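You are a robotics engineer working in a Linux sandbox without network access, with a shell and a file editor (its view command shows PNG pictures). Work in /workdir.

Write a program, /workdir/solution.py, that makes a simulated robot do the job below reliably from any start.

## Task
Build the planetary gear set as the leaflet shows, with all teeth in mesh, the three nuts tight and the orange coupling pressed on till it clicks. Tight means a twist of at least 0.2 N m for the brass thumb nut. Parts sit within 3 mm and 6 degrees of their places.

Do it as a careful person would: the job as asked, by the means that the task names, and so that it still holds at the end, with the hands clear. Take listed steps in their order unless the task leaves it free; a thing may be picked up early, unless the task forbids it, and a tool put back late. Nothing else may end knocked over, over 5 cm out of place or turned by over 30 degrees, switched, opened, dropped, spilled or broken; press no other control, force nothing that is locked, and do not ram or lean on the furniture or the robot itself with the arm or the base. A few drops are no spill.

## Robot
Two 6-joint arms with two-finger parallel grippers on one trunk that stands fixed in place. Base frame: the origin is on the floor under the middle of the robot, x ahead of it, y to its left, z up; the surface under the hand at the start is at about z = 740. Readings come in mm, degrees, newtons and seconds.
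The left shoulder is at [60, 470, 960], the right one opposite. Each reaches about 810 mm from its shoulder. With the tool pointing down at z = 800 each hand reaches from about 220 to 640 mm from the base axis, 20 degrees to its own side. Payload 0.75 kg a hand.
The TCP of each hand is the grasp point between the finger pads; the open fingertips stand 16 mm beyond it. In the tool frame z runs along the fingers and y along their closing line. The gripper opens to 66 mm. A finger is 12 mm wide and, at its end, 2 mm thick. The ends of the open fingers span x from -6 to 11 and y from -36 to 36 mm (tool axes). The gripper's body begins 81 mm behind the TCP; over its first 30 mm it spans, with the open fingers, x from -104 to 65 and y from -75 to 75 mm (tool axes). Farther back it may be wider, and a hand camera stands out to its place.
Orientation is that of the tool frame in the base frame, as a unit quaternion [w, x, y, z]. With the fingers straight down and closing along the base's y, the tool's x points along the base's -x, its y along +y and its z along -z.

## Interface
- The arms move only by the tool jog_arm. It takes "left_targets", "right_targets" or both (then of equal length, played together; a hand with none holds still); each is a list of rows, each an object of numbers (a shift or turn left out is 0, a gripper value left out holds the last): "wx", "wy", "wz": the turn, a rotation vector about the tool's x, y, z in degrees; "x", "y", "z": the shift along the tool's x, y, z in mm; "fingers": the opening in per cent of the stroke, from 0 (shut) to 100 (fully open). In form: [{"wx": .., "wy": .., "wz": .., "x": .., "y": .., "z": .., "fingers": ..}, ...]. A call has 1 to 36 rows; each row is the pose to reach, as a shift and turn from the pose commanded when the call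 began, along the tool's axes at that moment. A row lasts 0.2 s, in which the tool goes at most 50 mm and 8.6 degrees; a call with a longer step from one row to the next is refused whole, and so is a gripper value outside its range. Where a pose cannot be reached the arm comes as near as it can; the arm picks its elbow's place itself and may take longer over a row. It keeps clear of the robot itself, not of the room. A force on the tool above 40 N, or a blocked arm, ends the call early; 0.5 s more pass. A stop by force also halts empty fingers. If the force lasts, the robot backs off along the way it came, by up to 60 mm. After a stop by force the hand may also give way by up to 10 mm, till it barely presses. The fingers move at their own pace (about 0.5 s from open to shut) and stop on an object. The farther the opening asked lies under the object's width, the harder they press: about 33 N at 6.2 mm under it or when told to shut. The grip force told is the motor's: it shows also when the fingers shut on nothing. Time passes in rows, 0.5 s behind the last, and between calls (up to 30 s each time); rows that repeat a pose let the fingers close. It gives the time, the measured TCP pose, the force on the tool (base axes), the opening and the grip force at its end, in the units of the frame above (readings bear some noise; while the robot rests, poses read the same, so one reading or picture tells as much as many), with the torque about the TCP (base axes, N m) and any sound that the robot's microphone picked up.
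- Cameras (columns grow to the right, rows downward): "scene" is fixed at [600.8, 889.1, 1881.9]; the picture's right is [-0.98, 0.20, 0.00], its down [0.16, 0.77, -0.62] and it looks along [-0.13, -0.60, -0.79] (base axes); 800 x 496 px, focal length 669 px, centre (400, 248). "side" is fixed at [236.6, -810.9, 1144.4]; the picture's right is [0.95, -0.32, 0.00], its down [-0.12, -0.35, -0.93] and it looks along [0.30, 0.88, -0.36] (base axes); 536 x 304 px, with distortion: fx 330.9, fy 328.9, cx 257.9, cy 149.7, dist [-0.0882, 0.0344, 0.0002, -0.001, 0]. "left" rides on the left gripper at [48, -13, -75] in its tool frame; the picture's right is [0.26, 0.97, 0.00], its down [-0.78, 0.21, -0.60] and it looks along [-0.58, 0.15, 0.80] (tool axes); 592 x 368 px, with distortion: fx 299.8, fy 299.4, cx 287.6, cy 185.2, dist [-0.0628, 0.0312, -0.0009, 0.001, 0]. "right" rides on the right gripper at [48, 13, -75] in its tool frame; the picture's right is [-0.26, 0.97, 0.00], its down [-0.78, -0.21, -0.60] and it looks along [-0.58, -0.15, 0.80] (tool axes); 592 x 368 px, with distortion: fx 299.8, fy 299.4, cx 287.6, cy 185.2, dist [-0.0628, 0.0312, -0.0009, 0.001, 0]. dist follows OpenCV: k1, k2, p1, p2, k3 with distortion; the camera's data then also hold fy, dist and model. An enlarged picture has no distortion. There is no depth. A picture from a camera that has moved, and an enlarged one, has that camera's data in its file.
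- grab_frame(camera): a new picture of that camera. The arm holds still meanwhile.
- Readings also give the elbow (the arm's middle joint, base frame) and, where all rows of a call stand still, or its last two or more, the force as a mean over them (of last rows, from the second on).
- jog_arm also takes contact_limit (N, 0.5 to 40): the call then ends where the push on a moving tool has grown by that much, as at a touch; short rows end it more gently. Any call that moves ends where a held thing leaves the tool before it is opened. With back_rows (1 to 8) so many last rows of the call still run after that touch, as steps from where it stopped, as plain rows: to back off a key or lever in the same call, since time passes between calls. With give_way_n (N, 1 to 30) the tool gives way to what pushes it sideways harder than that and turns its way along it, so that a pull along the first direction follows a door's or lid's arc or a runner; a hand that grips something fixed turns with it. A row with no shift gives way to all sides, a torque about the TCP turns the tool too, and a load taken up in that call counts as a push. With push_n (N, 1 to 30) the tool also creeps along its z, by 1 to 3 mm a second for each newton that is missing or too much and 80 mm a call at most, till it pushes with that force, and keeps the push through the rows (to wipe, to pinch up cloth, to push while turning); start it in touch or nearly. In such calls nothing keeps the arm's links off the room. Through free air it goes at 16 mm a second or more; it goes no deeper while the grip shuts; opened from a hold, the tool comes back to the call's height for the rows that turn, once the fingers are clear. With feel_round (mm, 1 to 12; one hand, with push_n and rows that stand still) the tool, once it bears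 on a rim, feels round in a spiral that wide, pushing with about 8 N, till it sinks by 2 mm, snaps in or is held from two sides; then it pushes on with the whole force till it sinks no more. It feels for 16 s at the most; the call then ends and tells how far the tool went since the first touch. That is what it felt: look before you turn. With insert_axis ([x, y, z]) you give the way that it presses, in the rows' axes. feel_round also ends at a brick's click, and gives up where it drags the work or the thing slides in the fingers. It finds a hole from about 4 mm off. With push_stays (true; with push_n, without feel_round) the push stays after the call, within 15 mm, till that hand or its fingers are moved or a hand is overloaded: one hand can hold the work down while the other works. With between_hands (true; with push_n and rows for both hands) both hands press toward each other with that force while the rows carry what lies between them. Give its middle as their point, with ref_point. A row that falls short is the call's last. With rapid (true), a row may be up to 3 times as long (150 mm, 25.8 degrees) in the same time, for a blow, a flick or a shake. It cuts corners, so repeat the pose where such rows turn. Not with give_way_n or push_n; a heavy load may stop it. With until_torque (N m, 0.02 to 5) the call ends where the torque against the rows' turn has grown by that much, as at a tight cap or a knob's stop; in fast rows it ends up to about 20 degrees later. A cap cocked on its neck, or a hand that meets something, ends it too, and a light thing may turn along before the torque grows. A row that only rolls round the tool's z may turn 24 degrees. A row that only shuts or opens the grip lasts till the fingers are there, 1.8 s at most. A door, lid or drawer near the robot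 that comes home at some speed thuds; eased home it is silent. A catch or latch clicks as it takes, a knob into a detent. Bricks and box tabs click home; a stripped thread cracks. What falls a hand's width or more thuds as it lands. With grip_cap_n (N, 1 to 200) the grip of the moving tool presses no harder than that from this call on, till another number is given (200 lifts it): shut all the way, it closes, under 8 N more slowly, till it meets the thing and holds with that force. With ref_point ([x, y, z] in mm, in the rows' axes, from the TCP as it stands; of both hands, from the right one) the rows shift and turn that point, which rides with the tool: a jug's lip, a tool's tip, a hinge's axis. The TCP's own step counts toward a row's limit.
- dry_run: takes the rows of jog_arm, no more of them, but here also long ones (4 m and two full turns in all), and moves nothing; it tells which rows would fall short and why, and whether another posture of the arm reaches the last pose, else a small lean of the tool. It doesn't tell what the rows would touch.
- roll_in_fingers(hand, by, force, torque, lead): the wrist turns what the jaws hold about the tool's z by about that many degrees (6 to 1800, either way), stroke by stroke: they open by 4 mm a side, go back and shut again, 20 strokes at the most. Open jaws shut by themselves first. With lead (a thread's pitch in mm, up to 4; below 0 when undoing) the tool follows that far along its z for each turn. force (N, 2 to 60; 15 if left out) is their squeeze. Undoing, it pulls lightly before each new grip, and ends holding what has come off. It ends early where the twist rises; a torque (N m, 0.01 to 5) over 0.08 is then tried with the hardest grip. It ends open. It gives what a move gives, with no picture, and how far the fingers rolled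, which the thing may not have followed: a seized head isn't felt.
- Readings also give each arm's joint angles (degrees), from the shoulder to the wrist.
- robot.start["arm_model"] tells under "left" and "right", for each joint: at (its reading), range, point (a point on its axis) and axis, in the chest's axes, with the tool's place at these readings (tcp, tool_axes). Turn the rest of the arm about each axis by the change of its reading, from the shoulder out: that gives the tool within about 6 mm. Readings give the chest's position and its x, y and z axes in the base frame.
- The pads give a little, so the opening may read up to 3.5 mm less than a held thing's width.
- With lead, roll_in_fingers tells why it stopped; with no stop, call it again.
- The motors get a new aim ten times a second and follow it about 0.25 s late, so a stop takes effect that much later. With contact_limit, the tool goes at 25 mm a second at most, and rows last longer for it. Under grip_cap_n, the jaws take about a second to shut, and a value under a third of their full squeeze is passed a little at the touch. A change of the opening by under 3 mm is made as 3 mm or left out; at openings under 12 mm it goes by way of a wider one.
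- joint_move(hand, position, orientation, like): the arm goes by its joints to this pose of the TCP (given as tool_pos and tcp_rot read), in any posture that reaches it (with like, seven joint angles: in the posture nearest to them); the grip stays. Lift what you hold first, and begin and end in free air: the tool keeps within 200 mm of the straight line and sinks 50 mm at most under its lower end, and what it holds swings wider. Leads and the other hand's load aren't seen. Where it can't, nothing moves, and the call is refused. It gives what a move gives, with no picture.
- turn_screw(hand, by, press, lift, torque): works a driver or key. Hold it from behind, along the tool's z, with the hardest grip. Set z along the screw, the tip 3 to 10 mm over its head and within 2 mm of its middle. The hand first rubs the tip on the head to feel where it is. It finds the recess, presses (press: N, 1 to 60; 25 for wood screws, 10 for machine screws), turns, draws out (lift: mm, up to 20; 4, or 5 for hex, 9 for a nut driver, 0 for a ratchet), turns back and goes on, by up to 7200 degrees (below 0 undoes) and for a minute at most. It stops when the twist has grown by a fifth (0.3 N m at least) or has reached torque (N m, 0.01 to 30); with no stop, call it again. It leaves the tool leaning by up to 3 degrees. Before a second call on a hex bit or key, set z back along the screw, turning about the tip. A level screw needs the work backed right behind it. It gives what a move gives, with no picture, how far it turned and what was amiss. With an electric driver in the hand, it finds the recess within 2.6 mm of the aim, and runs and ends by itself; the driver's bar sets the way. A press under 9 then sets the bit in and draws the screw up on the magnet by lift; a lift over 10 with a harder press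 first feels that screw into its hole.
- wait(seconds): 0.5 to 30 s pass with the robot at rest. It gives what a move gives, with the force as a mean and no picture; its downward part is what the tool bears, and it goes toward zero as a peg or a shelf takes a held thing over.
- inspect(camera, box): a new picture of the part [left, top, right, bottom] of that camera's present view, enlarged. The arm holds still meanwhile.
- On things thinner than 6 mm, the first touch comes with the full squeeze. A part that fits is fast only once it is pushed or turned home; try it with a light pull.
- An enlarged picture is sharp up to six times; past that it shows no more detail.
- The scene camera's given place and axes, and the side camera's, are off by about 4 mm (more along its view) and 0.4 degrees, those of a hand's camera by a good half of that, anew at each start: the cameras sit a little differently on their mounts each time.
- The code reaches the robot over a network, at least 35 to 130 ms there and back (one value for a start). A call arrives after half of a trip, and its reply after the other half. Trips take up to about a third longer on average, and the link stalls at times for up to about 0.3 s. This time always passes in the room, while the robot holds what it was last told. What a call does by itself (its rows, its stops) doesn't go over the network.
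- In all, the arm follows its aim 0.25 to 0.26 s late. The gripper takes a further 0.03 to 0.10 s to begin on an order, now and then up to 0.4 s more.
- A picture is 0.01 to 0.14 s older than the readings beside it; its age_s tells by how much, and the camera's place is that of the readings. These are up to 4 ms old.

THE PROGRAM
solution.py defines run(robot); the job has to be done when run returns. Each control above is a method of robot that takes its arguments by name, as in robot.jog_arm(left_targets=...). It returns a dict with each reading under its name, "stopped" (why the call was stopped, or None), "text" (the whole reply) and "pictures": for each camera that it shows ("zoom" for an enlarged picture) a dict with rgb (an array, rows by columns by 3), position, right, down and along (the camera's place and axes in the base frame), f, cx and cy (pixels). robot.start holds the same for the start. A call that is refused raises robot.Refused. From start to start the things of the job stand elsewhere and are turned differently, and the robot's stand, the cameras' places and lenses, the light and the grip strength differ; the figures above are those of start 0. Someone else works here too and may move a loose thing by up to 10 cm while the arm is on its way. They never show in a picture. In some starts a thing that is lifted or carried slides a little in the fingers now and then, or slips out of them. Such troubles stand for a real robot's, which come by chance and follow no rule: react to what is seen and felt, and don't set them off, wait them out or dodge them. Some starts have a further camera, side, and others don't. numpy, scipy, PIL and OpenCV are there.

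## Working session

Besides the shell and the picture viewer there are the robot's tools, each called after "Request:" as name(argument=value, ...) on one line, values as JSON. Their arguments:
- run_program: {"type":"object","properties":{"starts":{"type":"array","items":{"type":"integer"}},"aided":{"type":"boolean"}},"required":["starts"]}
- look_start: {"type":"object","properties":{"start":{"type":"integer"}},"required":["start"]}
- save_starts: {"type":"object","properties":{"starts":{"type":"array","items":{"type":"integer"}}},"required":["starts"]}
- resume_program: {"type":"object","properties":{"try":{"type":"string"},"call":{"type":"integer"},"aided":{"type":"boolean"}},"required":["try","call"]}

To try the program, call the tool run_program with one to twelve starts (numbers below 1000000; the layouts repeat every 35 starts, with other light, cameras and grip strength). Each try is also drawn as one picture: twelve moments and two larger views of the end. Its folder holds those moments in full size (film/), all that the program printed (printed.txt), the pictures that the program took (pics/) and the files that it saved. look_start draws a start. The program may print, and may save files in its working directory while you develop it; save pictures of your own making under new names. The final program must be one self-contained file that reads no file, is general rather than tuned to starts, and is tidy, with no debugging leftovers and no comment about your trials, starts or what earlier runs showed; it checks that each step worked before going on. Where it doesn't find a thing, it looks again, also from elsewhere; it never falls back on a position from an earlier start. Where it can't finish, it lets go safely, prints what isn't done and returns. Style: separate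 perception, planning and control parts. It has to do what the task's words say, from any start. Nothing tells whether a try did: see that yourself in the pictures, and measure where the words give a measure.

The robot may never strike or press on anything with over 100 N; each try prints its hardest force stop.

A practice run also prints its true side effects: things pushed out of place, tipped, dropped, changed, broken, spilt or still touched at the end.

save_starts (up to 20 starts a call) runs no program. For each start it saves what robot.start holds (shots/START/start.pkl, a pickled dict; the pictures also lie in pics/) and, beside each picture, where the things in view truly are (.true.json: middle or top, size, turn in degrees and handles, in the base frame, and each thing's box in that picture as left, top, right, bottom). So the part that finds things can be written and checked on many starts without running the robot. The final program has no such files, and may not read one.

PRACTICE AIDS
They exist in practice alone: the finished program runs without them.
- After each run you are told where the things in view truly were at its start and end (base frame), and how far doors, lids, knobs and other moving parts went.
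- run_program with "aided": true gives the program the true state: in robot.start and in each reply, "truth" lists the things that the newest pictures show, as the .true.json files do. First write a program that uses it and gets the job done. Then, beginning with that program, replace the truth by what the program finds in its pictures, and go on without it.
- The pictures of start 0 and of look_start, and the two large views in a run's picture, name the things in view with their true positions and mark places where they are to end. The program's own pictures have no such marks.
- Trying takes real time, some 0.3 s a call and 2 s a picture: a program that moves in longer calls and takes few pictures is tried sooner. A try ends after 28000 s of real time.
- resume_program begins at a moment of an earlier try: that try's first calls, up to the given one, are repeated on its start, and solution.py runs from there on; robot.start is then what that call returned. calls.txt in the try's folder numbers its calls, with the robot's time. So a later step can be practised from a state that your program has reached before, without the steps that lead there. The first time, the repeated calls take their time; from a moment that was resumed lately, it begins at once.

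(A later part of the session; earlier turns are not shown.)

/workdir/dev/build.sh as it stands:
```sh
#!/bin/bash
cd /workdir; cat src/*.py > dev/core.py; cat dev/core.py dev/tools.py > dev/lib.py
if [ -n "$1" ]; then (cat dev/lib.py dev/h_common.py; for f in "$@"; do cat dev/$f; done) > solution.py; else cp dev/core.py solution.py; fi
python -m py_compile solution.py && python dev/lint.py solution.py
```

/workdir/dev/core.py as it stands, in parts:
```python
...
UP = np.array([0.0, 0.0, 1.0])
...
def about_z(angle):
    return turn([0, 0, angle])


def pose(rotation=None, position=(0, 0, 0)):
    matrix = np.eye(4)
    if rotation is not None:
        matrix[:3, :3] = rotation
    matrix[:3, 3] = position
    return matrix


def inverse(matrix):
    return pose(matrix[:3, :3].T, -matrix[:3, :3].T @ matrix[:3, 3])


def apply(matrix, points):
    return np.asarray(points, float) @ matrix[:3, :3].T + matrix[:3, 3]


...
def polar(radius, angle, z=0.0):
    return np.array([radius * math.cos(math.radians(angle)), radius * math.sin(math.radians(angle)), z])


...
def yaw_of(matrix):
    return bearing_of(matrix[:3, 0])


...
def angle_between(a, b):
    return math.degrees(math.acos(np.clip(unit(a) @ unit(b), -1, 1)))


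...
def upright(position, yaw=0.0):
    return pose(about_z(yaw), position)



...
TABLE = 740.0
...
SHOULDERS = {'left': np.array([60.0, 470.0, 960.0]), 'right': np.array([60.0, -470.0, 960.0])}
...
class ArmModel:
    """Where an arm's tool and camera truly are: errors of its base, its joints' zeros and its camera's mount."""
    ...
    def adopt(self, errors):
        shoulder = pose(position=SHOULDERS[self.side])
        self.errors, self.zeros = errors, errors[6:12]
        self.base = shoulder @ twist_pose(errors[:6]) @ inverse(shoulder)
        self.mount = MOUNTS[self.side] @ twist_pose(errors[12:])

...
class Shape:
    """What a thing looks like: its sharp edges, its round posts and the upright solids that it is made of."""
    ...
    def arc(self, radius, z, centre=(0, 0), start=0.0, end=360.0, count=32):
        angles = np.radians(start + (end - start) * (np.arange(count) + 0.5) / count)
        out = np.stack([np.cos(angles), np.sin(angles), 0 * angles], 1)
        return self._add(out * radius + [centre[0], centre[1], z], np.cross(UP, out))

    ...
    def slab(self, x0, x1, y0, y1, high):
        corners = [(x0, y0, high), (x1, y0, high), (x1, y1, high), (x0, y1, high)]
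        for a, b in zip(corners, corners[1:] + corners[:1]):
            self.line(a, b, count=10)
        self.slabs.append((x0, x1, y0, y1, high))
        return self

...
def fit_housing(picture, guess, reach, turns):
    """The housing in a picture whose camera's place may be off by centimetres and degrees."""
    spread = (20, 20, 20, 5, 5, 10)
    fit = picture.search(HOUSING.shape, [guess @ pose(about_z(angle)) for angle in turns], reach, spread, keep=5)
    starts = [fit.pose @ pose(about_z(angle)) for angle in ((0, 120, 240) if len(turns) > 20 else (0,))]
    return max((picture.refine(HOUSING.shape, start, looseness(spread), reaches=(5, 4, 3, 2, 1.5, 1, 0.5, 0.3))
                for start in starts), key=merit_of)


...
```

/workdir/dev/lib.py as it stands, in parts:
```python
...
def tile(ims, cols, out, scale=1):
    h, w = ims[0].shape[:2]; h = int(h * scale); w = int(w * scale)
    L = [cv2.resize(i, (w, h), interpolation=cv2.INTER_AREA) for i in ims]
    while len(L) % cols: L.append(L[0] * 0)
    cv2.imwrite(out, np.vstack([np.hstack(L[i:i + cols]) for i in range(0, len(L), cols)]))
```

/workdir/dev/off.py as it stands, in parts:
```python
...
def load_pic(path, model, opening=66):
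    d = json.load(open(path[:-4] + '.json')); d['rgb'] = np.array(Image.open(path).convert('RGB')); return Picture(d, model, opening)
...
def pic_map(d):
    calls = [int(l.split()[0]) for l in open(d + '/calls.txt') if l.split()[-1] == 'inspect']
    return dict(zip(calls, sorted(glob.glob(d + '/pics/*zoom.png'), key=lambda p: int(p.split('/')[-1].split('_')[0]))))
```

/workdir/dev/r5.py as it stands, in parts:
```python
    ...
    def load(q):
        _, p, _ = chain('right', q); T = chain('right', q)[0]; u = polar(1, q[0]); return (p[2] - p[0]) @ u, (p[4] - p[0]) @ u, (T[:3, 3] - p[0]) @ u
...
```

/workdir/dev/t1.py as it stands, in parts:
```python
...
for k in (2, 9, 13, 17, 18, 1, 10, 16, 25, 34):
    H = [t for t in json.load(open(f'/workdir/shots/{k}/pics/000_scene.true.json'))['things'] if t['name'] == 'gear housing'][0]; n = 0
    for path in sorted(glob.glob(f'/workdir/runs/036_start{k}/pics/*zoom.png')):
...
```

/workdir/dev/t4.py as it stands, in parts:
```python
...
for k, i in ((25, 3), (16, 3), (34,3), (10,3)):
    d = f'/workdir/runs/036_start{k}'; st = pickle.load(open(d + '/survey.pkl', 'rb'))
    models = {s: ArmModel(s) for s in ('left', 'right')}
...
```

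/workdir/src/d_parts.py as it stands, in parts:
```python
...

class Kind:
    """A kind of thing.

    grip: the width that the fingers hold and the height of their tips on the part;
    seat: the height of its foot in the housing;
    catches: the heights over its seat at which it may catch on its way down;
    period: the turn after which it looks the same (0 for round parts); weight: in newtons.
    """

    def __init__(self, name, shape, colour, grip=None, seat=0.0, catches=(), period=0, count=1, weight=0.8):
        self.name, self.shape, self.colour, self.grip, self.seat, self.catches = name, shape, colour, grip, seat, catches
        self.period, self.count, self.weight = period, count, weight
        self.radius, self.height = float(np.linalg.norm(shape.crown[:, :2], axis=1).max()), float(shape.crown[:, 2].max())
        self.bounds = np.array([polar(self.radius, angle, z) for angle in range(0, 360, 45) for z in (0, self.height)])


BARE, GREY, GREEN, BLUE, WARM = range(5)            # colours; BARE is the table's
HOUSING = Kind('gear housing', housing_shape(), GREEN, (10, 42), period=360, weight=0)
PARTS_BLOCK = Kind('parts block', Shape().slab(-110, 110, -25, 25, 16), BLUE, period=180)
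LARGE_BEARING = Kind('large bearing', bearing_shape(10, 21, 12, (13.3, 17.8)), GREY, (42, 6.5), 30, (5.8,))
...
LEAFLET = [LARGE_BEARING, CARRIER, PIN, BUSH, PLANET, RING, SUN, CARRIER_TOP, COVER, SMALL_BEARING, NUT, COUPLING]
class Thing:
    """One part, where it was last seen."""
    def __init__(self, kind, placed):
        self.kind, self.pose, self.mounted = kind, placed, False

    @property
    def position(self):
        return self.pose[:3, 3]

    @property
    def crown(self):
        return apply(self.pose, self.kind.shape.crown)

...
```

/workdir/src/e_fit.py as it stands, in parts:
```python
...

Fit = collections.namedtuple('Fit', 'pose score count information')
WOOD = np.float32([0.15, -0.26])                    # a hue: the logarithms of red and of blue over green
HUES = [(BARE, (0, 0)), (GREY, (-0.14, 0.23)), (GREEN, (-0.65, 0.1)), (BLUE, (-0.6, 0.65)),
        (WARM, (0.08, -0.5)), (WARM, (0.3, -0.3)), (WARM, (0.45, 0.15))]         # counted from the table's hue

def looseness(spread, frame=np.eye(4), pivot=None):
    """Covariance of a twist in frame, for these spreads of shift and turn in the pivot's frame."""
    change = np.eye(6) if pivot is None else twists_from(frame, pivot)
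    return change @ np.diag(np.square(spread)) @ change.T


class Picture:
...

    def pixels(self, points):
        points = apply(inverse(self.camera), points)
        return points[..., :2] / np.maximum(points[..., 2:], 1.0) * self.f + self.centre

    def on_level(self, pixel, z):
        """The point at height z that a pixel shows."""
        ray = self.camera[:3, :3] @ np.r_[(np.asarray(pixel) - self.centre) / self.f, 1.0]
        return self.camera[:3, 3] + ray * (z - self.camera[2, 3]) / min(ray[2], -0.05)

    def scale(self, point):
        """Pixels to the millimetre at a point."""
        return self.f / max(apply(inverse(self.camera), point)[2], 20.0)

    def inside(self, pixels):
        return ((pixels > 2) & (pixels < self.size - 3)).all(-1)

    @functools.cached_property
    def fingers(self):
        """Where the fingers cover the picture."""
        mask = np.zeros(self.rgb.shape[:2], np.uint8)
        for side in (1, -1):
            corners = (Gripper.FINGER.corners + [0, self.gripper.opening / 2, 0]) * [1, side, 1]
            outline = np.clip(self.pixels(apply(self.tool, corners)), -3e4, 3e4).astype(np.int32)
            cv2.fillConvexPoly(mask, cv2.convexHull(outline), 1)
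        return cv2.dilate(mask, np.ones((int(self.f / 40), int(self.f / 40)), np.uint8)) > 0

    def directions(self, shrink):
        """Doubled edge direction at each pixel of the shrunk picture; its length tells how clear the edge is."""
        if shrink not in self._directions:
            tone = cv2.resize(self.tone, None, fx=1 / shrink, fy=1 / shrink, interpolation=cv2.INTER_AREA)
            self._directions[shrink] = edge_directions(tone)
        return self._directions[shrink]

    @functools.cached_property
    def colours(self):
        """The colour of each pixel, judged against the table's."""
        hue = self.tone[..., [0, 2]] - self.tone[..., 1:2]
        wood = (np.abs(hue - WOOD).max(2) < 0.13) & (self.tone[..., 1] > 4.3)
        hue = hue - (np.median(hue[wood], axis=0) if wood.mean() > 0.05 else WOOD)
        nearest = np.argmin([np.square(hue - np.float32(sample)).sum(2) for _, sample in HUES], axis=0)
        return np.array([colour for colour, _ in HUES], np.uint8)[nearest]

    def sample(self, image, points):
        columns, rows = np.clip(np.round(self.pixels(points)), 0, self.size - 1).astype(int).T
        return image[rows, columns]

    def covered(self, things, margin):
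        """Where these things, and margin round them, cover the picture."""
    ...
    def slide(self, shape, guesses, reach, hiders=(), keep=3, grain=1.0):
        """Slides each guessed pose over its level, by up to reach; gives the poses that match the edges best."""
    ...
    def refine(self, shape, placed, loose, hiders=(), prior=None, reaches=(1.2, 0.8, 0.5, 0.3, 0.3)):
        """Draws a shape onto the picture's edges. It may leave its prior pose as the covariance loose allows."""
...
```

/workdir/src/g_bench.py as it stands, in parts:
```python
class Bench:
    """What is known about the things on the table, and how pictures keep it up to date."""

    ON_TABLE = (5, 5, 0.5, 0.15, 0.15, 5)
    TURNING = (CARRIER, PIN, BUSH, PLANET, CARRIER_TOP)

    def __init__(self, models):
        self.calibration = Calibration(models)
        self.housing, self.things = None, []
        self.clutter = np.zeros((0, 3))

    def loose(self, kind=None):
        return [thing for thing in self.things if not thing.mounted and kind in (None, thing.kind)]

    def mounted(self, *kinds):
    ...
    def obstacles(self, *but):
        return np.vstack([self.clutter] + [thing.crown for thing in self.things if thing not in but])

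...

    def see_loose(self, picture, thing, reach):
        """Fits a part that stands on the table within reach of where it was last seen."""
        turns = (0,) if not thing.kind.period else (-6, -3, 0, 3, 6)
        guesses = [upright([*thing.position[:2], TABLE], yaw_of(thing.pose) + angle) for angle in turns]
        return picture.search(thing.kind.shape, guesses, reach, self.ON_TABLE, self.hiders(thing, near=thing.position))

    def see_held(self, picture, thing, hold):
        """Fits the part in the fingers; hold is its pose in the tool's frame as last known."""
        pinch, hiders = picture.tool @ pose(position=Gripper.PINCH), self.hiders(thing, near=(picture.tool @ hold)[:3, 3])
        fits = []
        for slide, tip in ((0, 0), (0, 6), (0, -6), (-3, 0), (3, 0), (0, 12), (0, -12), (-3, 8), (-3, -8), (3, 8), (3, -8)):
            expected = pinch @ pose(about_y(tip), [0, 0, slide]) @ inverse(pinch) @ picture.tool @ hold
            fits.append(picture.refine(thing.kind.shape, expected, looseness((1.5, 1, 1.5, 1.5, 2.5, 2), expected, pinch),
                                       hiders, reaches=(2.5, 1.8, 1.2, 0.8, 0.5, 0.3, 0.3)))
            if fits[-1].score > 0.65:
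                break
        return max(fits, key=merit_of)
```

View /workdir/v/a.png

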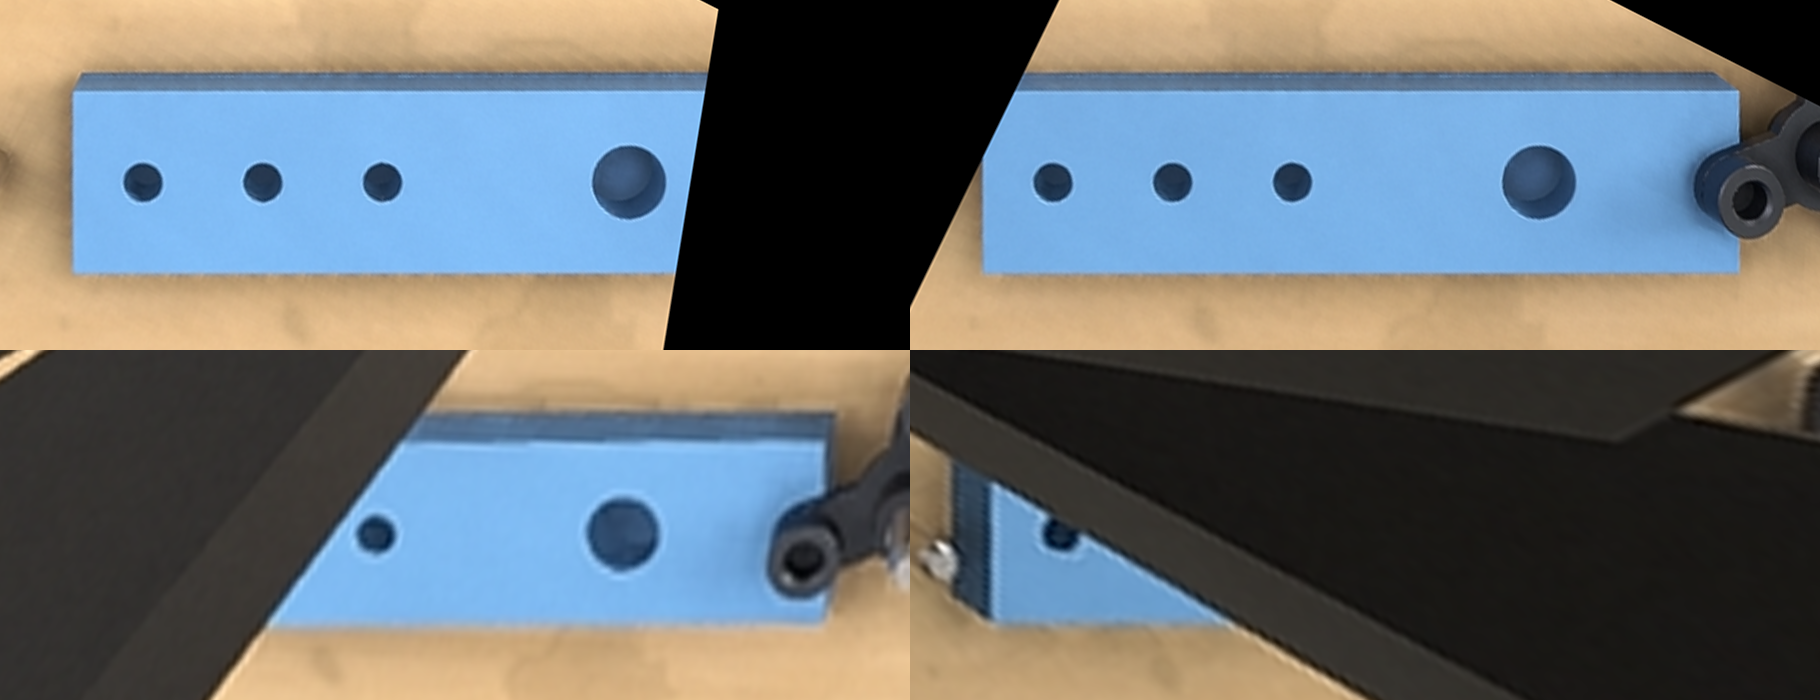

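```bash
cd /workdir; cp -r src /tmp/src_0300; python - <<'E'
import re
p='src/d_parts.py'; s=open(p).read()
s=s.replace('''class Kind:
''','''def parts_block_shape():
    shape = Shape().slab(-107.5, 107.5, -26, 26, 16).arc(10.4, 16, (50.3, 0), count=16)
    for x in (-87.5, -53.5, -19.5):
        shape.arc(5.4, 16, (x, 0), count=10)
    return shape


class Kind:
''')
s=s.replace("def __init__(self, name, shape, colour, grip=None","def __init__(self, name, shape, grip=None")
s=s.replace("self.name, self.shape, self.colour, self.grip, self.seat, self.catches = name, shape, colour, grip, seat, catches","self.name, self.shape, self.grip, self.seat, self.catches = name, shape, grip, seat, catches")
s=s.replace("BARE, GREY, GREEN, BLUE, WARM = range(5)            # colours; BARE is the table's\n","")
s=s.replace("PARTS_BLOCK = Kind('parts block', Shape().slab(-110, 110, -25, 25, 16), BLUE, period=180)","PARTS_BLOCK = Kind('parts block', parts_block_shape(), period=360)")
s=re.sub(r", (GREY|GREEN|WARM), ",", ",s)
s=s.replace('''        self.kind, self.pose, self.mounted = kind, placed, False
''','''        self.kind, self.pose, self.mounted = kind, placed, False

    def gap_to(self, point):
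        """How far, seen from above, a point lies from this thing."""
        return float(np.linalg.norm(self.crown[:, :2] - point[:2], axis=1).min())
''')
open(p,'w').write(s)

p='src/e_fit.py'; s=open(p).read()
a=s.index("HUES = ["); b=s.index("def looseness")
s=s[:a]+"\n\n"+s[b:]
a=s.index("    @functools.cached_property\n    def colours"); b=s.index("    def sample(")
s=s[:a]+'''    @functools.cached_property
    def hue(self):
        """The hue of each pixel, counted from the table's."""
        hue = self.tone[..., [0, 2]] - self.tone[..., 1:2]
        wood = (np.abs(hue - WOOD).max(2) < 0.13) & (self.tone[..., 1] > 4.3)
        return hue - (np.median(hue[wood], axis=0) if wood.mean() > 0.05 else WOOD)

    @functools.cached_property
    def odd(self):
        """Where the picture shows something other than bare table: another hue, or a sharp edge."""
        slope = np.mean(cv2.Sobel(self.tone, -1, 1, 0, scale=0.125) ** 2 + cv2.Sobel(self.tone, -1, 0, 1, scale=0.125) ** 2, axis=2)
        return (np.linalg.norm(self.hue, axis=2) > 0.17) | (slope > 0.055 ** 2)

    @functools.cached_property
    def view_depth(self):
        """How many pixels each pixel lies from the fingers and from the picture's border."""
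        return cv2.distanceTransform(np.pad(~self.fingers[2:-2, 2:-2], 2).astype(np.uint8), cv2.DIST_L2, 3)

'''+s[b:]
s=s.replace('''    def pixels(self, points):
        points = apply(inverse(self.camera), points)
''','''    def pixels(self, points, camera=None):
        points = apply(inverse(self.camera if camera is None else camera), points)
''')
s=s.replace('''    def sample(self, image, points):
        columns, rows = np.clip(np.round(self.pixels(points)), 0, self.size - 1).astype(int).T
        return image[rows, columns]
''','''    def sample(self, image, points, camera=None):
        pixels = np.clip(np.round(self.pixels(points, camera)), 0, self.size - 1).astype(int)
        return image[pixels[..., 1], pixels[..., 0]]
''')
s=s.replace('''Fit = collections.namedtuple('Fit', 'pose score count information')
''','''Fit = collections.namedtuple('Fit', 'pose score count information')
Patch = collections.namedtuple('Patch', 'area spot radius mask')
''')
open(p,'w').write(s)
E
cat > src/h_find.py <<'E'


def disc(radius):
    return cv2.getStructuringElement(cv2.MORPH_ELLIPSE, (2 * int(radius) + 1,) * 2)


def depth_in(mask):
    return cv2.distanceTransform(mask.astype(np.uint8), cv2.DIST_L2, 3)


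def in_work_area(points):
    reach = np.min([np.linalg.norm((points - shoulder)[..., :2], axis=-1) for shoulder in SHOULDERS.values()], axis=0)
    return (points[..., 0] > 190) & (reach < 790) & (np.abs(points[..., 1]) < 680)


def patches_in(picture, mask):
    """The connected patches of a mask, with their places and sizes on the table; largest first."""
    count, labels, stats, _ = cv2.connectedComponentsWithStats(mask.astype(np.uint8))
    found = []
    for label, (left, top, width, height, area) in enumerate(stats[1:count], 1):
        spot = picture.on_level((left + width / 2, top + height / 2), TABLE + 10)
        scale = picture.scale(spot)
        if area >= 12 and in_work_area(spot):
            found.append(Patch(area / scale ** 2, spot, math.hypot(width, height) / scale / 2, labels == label))
    return sorted(found, key=lambda patch: -patch.area)


def strange_patches(picture, known):
    """The patches on the table, of a part's size, that none of the known things accounts for."""
    explained = picture.covered(known, 5.0)
    mask = (picture.odd & ~explained & (picture.view_depth > 0)).astype(np.uint8)
    mask = cv2.morphologyEx(cv2.morphologyEx(mask, cv2.MORPH_CLOSE, disc(2)), cv2.MORPH_OPEN, disc(1)) > 0
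    width = 36 * picture.scale(picture.on_level(picture.size * [0.5, 0.3], TABLE))
    bulk = mask & (depth_in(depth_in(mask) < width) < 1.5 * width)
    found = []
    for patch in patches_in(picture, bulk) + patches_in(picture, mask & ~bulk):
        rim = cv2.dilate(patch.mask.astype(np.uint8), disc(4)) > patch.mask
        whole = picture.view_depth[rim].min() > 0
        free = (~picture.odd | explained)[rim].mean()
        if patch.area > (35 if whole else 1200) and patch.radius < 160 and free > 0.45:
            found.append(patch._replace(radius=patch.radius + (0 if whole else 40)))
    return sorted(found, key=lambda patch: -patch.area)


def green_patches(picture):
    green = (picture.hue[..., 0] < -0.28) & (picture.hue[..., 1] < 0.36) & ~picture.fingers
    return [patch for patch in patches_in(picture, cv2.morphologyEx(green.astype(np.uint8), cv2.MORPH_OPEN, disc(1)))
            if patch.area > 2500]


def fit_housing(picture, guess, reach, turns=range(0, 360, 5)):
    """The housing in a picture whose camera's place may be off by centimetres and degrees."""
    def settle(start):
        return picture.refine(HOUSING.shape, start, looseness((20, 20, 20, 5, 5, 10)), reaches=(7, 5, 4, 3, 2, 1.5, 1, 0.5, 0.3))

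    starts = picture.slide(HOUSING.shape, [guess @ pose(about_z(angle)) for angle in turns], reach, keep=5, grain=2.5)
    fit = max(map(settle, starts or [guess]), key=merit_of)
    return max((settle(fit.pose @ pose(about_z(angle))) for angle in ((0, 120, 240) if len(turns) > 20 else (0,))), key=merit_of)


def identify(bench, wide, close, patch):
    """The largest kind of thing whose shape fits a patch of the wide picture in the closer picture."""
    best, found = 0.0, None
    for kind in LEAFLET + [PARTS_BLOCK]:
        if patch.area < 0.2 * kind.radius ** 2 or patch.area > 14 * kind.radius * (kind.radius + kind.height):
            continue
        spot = close.on_level(close.pixels(patch.spot), TABLE + kind.height / 2)
        reach = max(0.6 * patch.radius, 0.8 * kind.radius - 0.5 * patch.radius) + 6
        fit = bench.fit_standing(close, kind, upright([*spot[:2], TABLE]), min(reach, 90), range(0, kind.period or 1, 4))
        thing = Thing(kind, fit.pose)
        if fit.score > 0.55 and fit.count > 0.4 * len(kind.shape.points) and fit.score ** 3 * fit.count * kind.radius > best:
            if wide.covered([thing], 4.0)[patch.mask].mean() > 0.3 and wide.odd[wide.covered([thing], 0.0)].mean() > 0.45:
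                best, found = fit.score ** 3 * fit.count * kind.radius, thing
    return found


class TableMap:
    """Where the table is bare, where it has been searched, and what stands behind the parts."""

    CELL = 5.0
    CELLS = np.stack(np.meshgrid(np.arange(150, 880, CELL), np.arange(-720, 740, CELL), TABLE, indexing='ij'), -1)[:, :, 0]

    def __init__(self):
        self.bare, self.searched = np.zeros((2, *self.CELLS.shape[:2]), bool)
        self.room, self.clutter = np.zeros(self.bare.shape), np.zeros((0, 3))

    def would_search(self, picture, camera):
        """The cells that a picture like this one shows well from another place of the camera."""
        distance = np.linalg.norm(self.CELLS - camera[:3, 3], axis=2)
        return ((picture.sample(picture.view_depth, self.CELLS, camera) * distance / picture.f > 28)
                & (distance < 1.6 * (camera[2, 3] - TABLE)))

    def note(self, picture, known):
        hidden = picture.covered(known, 2.0)
        self.searched |= self.would_search(picture, picture.camera) & ~picture.sample(hidden, self.CELLS)
        self.bare |= picture.sample((depth_in(~picture.odd) > 2) & (picture.view_depth > 0), self.CELLS)

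    def conclude(self, known):
        """Works out the room that each cell has on the table, and takes what stands behind it for tall."""
        top = self.bare.copy()
        for thing in known:
            top |= np.linalg.norm(self.CELLS[..., :2] - thing.position[:2], axis=2) < min(thing.kind.radius, 70) + 12
            top[self.index(thing.crown)] = True
        top = cv2.morphologyEx(cv2.morphologyEx(top.astype(np.uint8), cv2.MORPH_CLOSE, disc(2)), cv2.MORPH_OPEN, disc(3))
        labels = cv2.connectedComponents(top)[1]
        top = labels == labels[self.index(known[0].position)]
        top |= cv2.morphologyEx((~top).astype(np.uint8), cv2.MORPH_OPEN, disc(5)) == 0
        self.room = depth_in(np.pad(top[1:-1, 1:-1], 1)) * self.CELL
        depth = depth_in(~top) * self.CELL
        behind = (np.cumsum(top, axis=0) > 30) & (depth > 0) & (depth < 130)
        points = self.CELLS + UP * np.minimum(90 + 2 * depth, 270)[..., None]
        self.clutter = points[::2, ::2][behind[::2, ::2]]

    def index(self, points):
        cells = np.round((points[..., :2] - self.CELLS[0, 0, :2]) / self.CELL).astype(int)
        return tuple(np.clip(cells, 0, np.array(self.bare.shape) - 1).T)

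    def room_at(self, points):
        return self.room[self.index(points)]
E
python - <<'E'
p='/workdir/src/g_bench.py'; s=open(p).read()
s=s.replace('''    ON_TABLE = (5, 5, 0.5, 0.15, 0.15, 5)
''','')
s=s.replace('''        self.housing, self.things = None, []
        self.clutter = np.zeros((0, 3))

    def loose(self, kind=None):
        return [thing for thing in self.things if not thing.mounted and kind in (None, thing.kind)]
''','''        self.housing, self.things, self.table = None, [], TableMap()

    def add(self, new):
        """Takes in a thing that was found; it replaces what was thought to stand in its place."""
        self.things = [thing for thing in self.things if thing.mounted or PARTS_BLOCK in (thing.kind, new.kind)
                       and thing.kind is not new.kind or min(map(thing.gap_to, new.crown[::5])) > 2] + [new]

    def loose(self, kind=None):
        return [thing for thing in self.things if not thing.mounted and thing.kind in ([kind] if kind else LEAFLET)]

    def missing(self):
        return [kind for kind in LEAFLET + [PARTS_BLOCK] if sum(thing.kind is kind for thing in self.things) < kind.count]
''')
s=s.replace('''        return np.vstack([self.clutter] + [thing.crown for thing in self.things if thing not in but])''','''        return np.vstack([thing.crown for thing in self.things if thing not in but] + [np.zeros((0, 3))])''')
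a=s.index("    def see_loose("); b=s.index("    def see_held(")
s=s[:a]+'''    def fit_standing(self, picture, kind, guess, reach, turns, but=None):
        """Fits a thing that stands within reach of the guess: on the table, or askew on the parts block."""
        hiders, grain = self.hiders(but, near=guess[:3, 3]), 2.0 if kind.period else 1.0
        guesses = [guess @ pose(about_z(angle)) for angle in turns]
        fits = []
        for start in picture.slide(kind.shape, guesses, reach, hiders, keep=4, grain=grain):
            flat = upright([*start[:2, 3], TABLE], yaw_of(start))
            fits.append(picture.refine(kind.shape, start, looseness((5, 5, 0.5, 0.15, 0.15, 5)), hiders, flat, (2, 1.2, 0.8, 0.5, 0.3, 0.3)))
            if kind in LEAFLET and any(thing.kind is PARTS_BLOCK and thing.gap_to(start[:3, 3]) < kind.radius for thing in self.things):
                spread = (5, 5, 3, 6, 6, 5) if kind.radius > 25 else (5, 5, 3, 0.5, 0.5, 5)
                fit = picture.refine(kind.shape, start, looseness(spread), hiders, flat, (4, 3, 2, 1.5, 1.2, 0.8, 0.5, 0.3, 0.3))
                fits.append(fit._replace(score=fit.score - 0.03))
        return max(fits, key=merit_of, default=Fit(guess, 0.0, 0, np.zeros((6, 6))))

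    def see_loose(self, picture, thing):
        """Fits a part near the place where it was last seen."""
        return self.fit_standing(picture, thing.kind, thing.pose, 14, (-6, -3, 0, 3, 6) if thing.kind.period else (0,), thing)

'''+s[b:]
open(p,'w').write(s)
E
mv src/h_find.py src/g_find.py; mv src/g_bench.py src/h_bench.py; dev/build.sh
cat > dev/t5.py <<'E'
from off import *
import time
for k in map(int, sys.argv[1:]):
    d = f'/workdir/runs/036_start{k}'; st = pickle.load(open(d + '/survey.pkl', 'rb'))
    models = {s: ArmModel(s) for s in ('left', 'right')}
    for m, e in zip(models.values(), st['errors']): m.adopt(e)
    b = Bench(list(models.values())); H = Thing(HOUSING, st['housing']); H.mounted = True; b.things = [H]; b.housing = H; ims = []
    for view in st['tiles']:
        P = [load_pic(pic_map(d)[n], models[side]) for side, n in view]; wide = P[0]; im = wide.rgb[:, :, ::-1].copy(); tried = []
        while True:
            q = next((q for q in strange_patches(wide, b.things) if all(np.linalg.norm(q.spot - t) > 6 for t in tried)), None)
            if q is None: break
            tried.append(q.spot); close = max(P, key=lambda p: p.inside(p.pixels(q.spot + np.array([polar(q.radius, a) for a in range(0, 360, 45)]))).all() * p.f - p.f / 1e3)
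            t0 = time.time(); t = identify(b, wide, close, q); px = tuple(int(v) for v in wide.pixels(q.spot))
            cv2.circle(im, px, int(q.radius * wide.scale(q.spot)), (0, 255, 0) if t else (0, 0, 255), 1)
            if t: b.add(t); cv2.putText(im, t.kind.name.split()[-1], px, 0, 0.5, (255, 0, 255), 1)
        b.table.note(wide, b.things); ims.append(im)
    b.table.conclude(b.things); T = b.table
    m = np.dstack([T.bare * 120, (T.room > 0) * 120, T.searched * 100]).astype(np.uint8); m[T.index(T.clutter)] = 255
    for t in b.things: m[T.index(t.crown)] = (255, 0, 255)
    ims.append(cv2.resize(m[::-1, ::-1], im.shape[1::-1], interpolation=cv2.INTER_NEAREST)); tile(ims, 4, f'/workdir/v/a{k}.png', 0.8)
    truth = json.load(open(f'/workdir/shots/{k}/pics/000_scene.true.json'))['things']
    print(k, 'missing', [x.name for x in b.missing()])
    for t in b.things:
        c = [np.linalg.norm(np.array(x['centre'][:2]) - t.position[:2]) for x in truth if x['name'] == t.kind.name]
        print('  ', t.kind.name, t.position - [0, 0, 740], 'tilt %.0f' % angle_between(UP, t.pose[:3, 2]), '%.0f' % min(c, default=-1), end=';')
    print()
E
cd dev; time OMP_NUM_THREADS=1 python t5.py 25 16 34 10
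```

```text
25 missing ['large bearing', 'planet pin', 'bronze bush', 'planet gear']
   gear housing [480.76 -62.23   0.  ] tilt 0 8;   ring gear [ 518.77 -302.12   -0.09] tilt 0 15;   sun gear shaft [603.48  14.13   0.  ] tilt 0 6;   housing cover [ 340.27 -304.66   -0.4 ] tilt 0 12;   carrier top [ 526.55 -530.71   -0.01] tilt 0 12;   orange coupling [ 387.38 -482.13    0.04] tilt 0 -1;   small bearing [ 337.41 -146.24   -0.03] tilt 0 -1;   thumb nut [ 334.58 -400.25   -0.11] tilt 0 -1;   thumb nut [ 406.27 -402.71    0.  ] tilt 0 -1;   planet gear [656.25 268.19  -0.06] tilt 0 7;   thumb nut [476.19  75.56  -0.  ] tilt 0 -1;   planet pin [556.33  76.94  -0.04] tilt 0 6;   ring gear [850.45 468.84   0.01] tilt 0 843;   parts block [555.88 210.47   0.02] tilt 0 -1;   planet carrier [548.55 339.63  -0.36] tilt 9 16;   planet gear [320.21 235.39   0.04] tilt 0 7;   bronze bush [375.12 353.96   0.01] tilt 0 6;   planet pin [311.69 343.06   0.02] tilt 0 6;
16 missing ['large bearing', 'planet carrier', 'planet pin', 'bronze bush', 'sun gear shaft']
   gear housing [485.25 -37.06   0.  ] tilt 0 2;   carrier top [ 613.52 -368.75   -0.09] tilt 0 11;   thumb nut [357.79 108.49  -0.04] tilt 0 -1;   planet pin [362.9   17.54  -0.05] tilt 0 2;   planet gear [804.86 463.56  -0.04] tilt 0 215;   parts block [ 689.61 -590.66    0.04] tilt 0 -1;   housing cover [ 341.62 -255.64   -0.2 ] tilt 0 10;   ring gear [ 511.28 -237.39    0.02] tilt 0 8;   orange coupling [ 393.04 -480.24    0.13] tilt 0 -1;   small bearing [ 516.79 -414.87   -0.03] tilt 0 -1;   thumb nut [ 468.2  -326.54   -0.01] tilt 0 -1;   parts block [544.22 185.57   0.07] tilt 0 -1;   planet gear [648.35 318.52   0.01] tilt 0 3;   planet pin [368.48 -25.87  -0.04] tilt 0 1;   planet gear [474.13 334.96   0.03] tilt 0 3;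   thumb nut [576.48 246.61  -0.02] tilt 0 -1;
34 missing ['planet pin', 'bronze bush', 'planet gear', 'ring gear', 'thumb nut']
   gear housing [495.19 103.14   0.  ] tilt 0 5;   sun gear shaft [366.9    7.1    0.03] tilt 0 0;   orange coupling [492.72 -31.14   0.17] tilt 0 -1;   planet gear [334.7   86.46  -0.  ] tilt 0 1;   housing cover [ 312.62 -116.1     0.06] tilt 0 8;   carrier top [ 403.47 -368.4     0.06] tilt 0 10;   small bearing [ 494.94 -317.16   -0.01] tilt 0 -1;   parts block [546.42 332.38   0.11] tilt 0 -1;   planet pin [605.56 143.3   -0.06] tilt 0 2;   planet carrier [560.88 514.57  -0.01] tilt 0 8;   large bearing [325.26 201.42  -0.01] tilt 0 1;   planet gear [322.05 435.65   0.08] tilt 0 2;   thumb nut [458.05 448.29   0.01] tilt 0 -1;   bronze bush [325.07 526.24  -0.05] tilt 0 1;   bronze bush [389.26 366.73  -0.06] tilt 0 1;   planet pin [297.97 366.63  -0.  ] tilt 0 209;
10 missing ['large bearing', 'planet pin', 'planet gear', 'sun gear shaft', 'small bearing', 'thumb nut']
   gear housing [469.41  19.43   0.  ] tilt 0 4;   ring gear [ 500.39 -169.07   -0.19] tilt 0 12;   orange coupling [ 592.52 -297.59    0.09] tilt 0 -1;   planet gear [338.12 119.3    0.04] tilt 0 4;   planet pin [632.04  31.42  -0.08] tilt 0 3;   planet pin [602.97  48.76  -0.03] tilt 0 4;   bronze bush [706.25 388.38  -0.05] tilt 0 78;   housing cover [ 328.73 -169.48   -0.01] tilt 0 10;   carrier top [ 444.72 -371.5    -0.14] tilt 0 6;   parts block [545.83 313.     0.09] tilt 0 -1;   thumb nut [568.88 155.16  -0.03] tilt 0 -1;   bronze bush [630.71 357.89  -0.01] tilt 0 4;   bronze bush [636.81 268.32  -0.02] tilt 0 4;   planet gear [412.2  407.49   0.02] tilt 0 4;   thumb nut [317.86 426.04  -0.05] tilt 0 -1;   bronze bush [482.35 516.47  -0.02] tilt 0 5;   planet carrier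 [719.69 413.89  -0.03] tilt 0 3;
real	1m29.222s
user	1m28.208s
sys	0m0.165s
```

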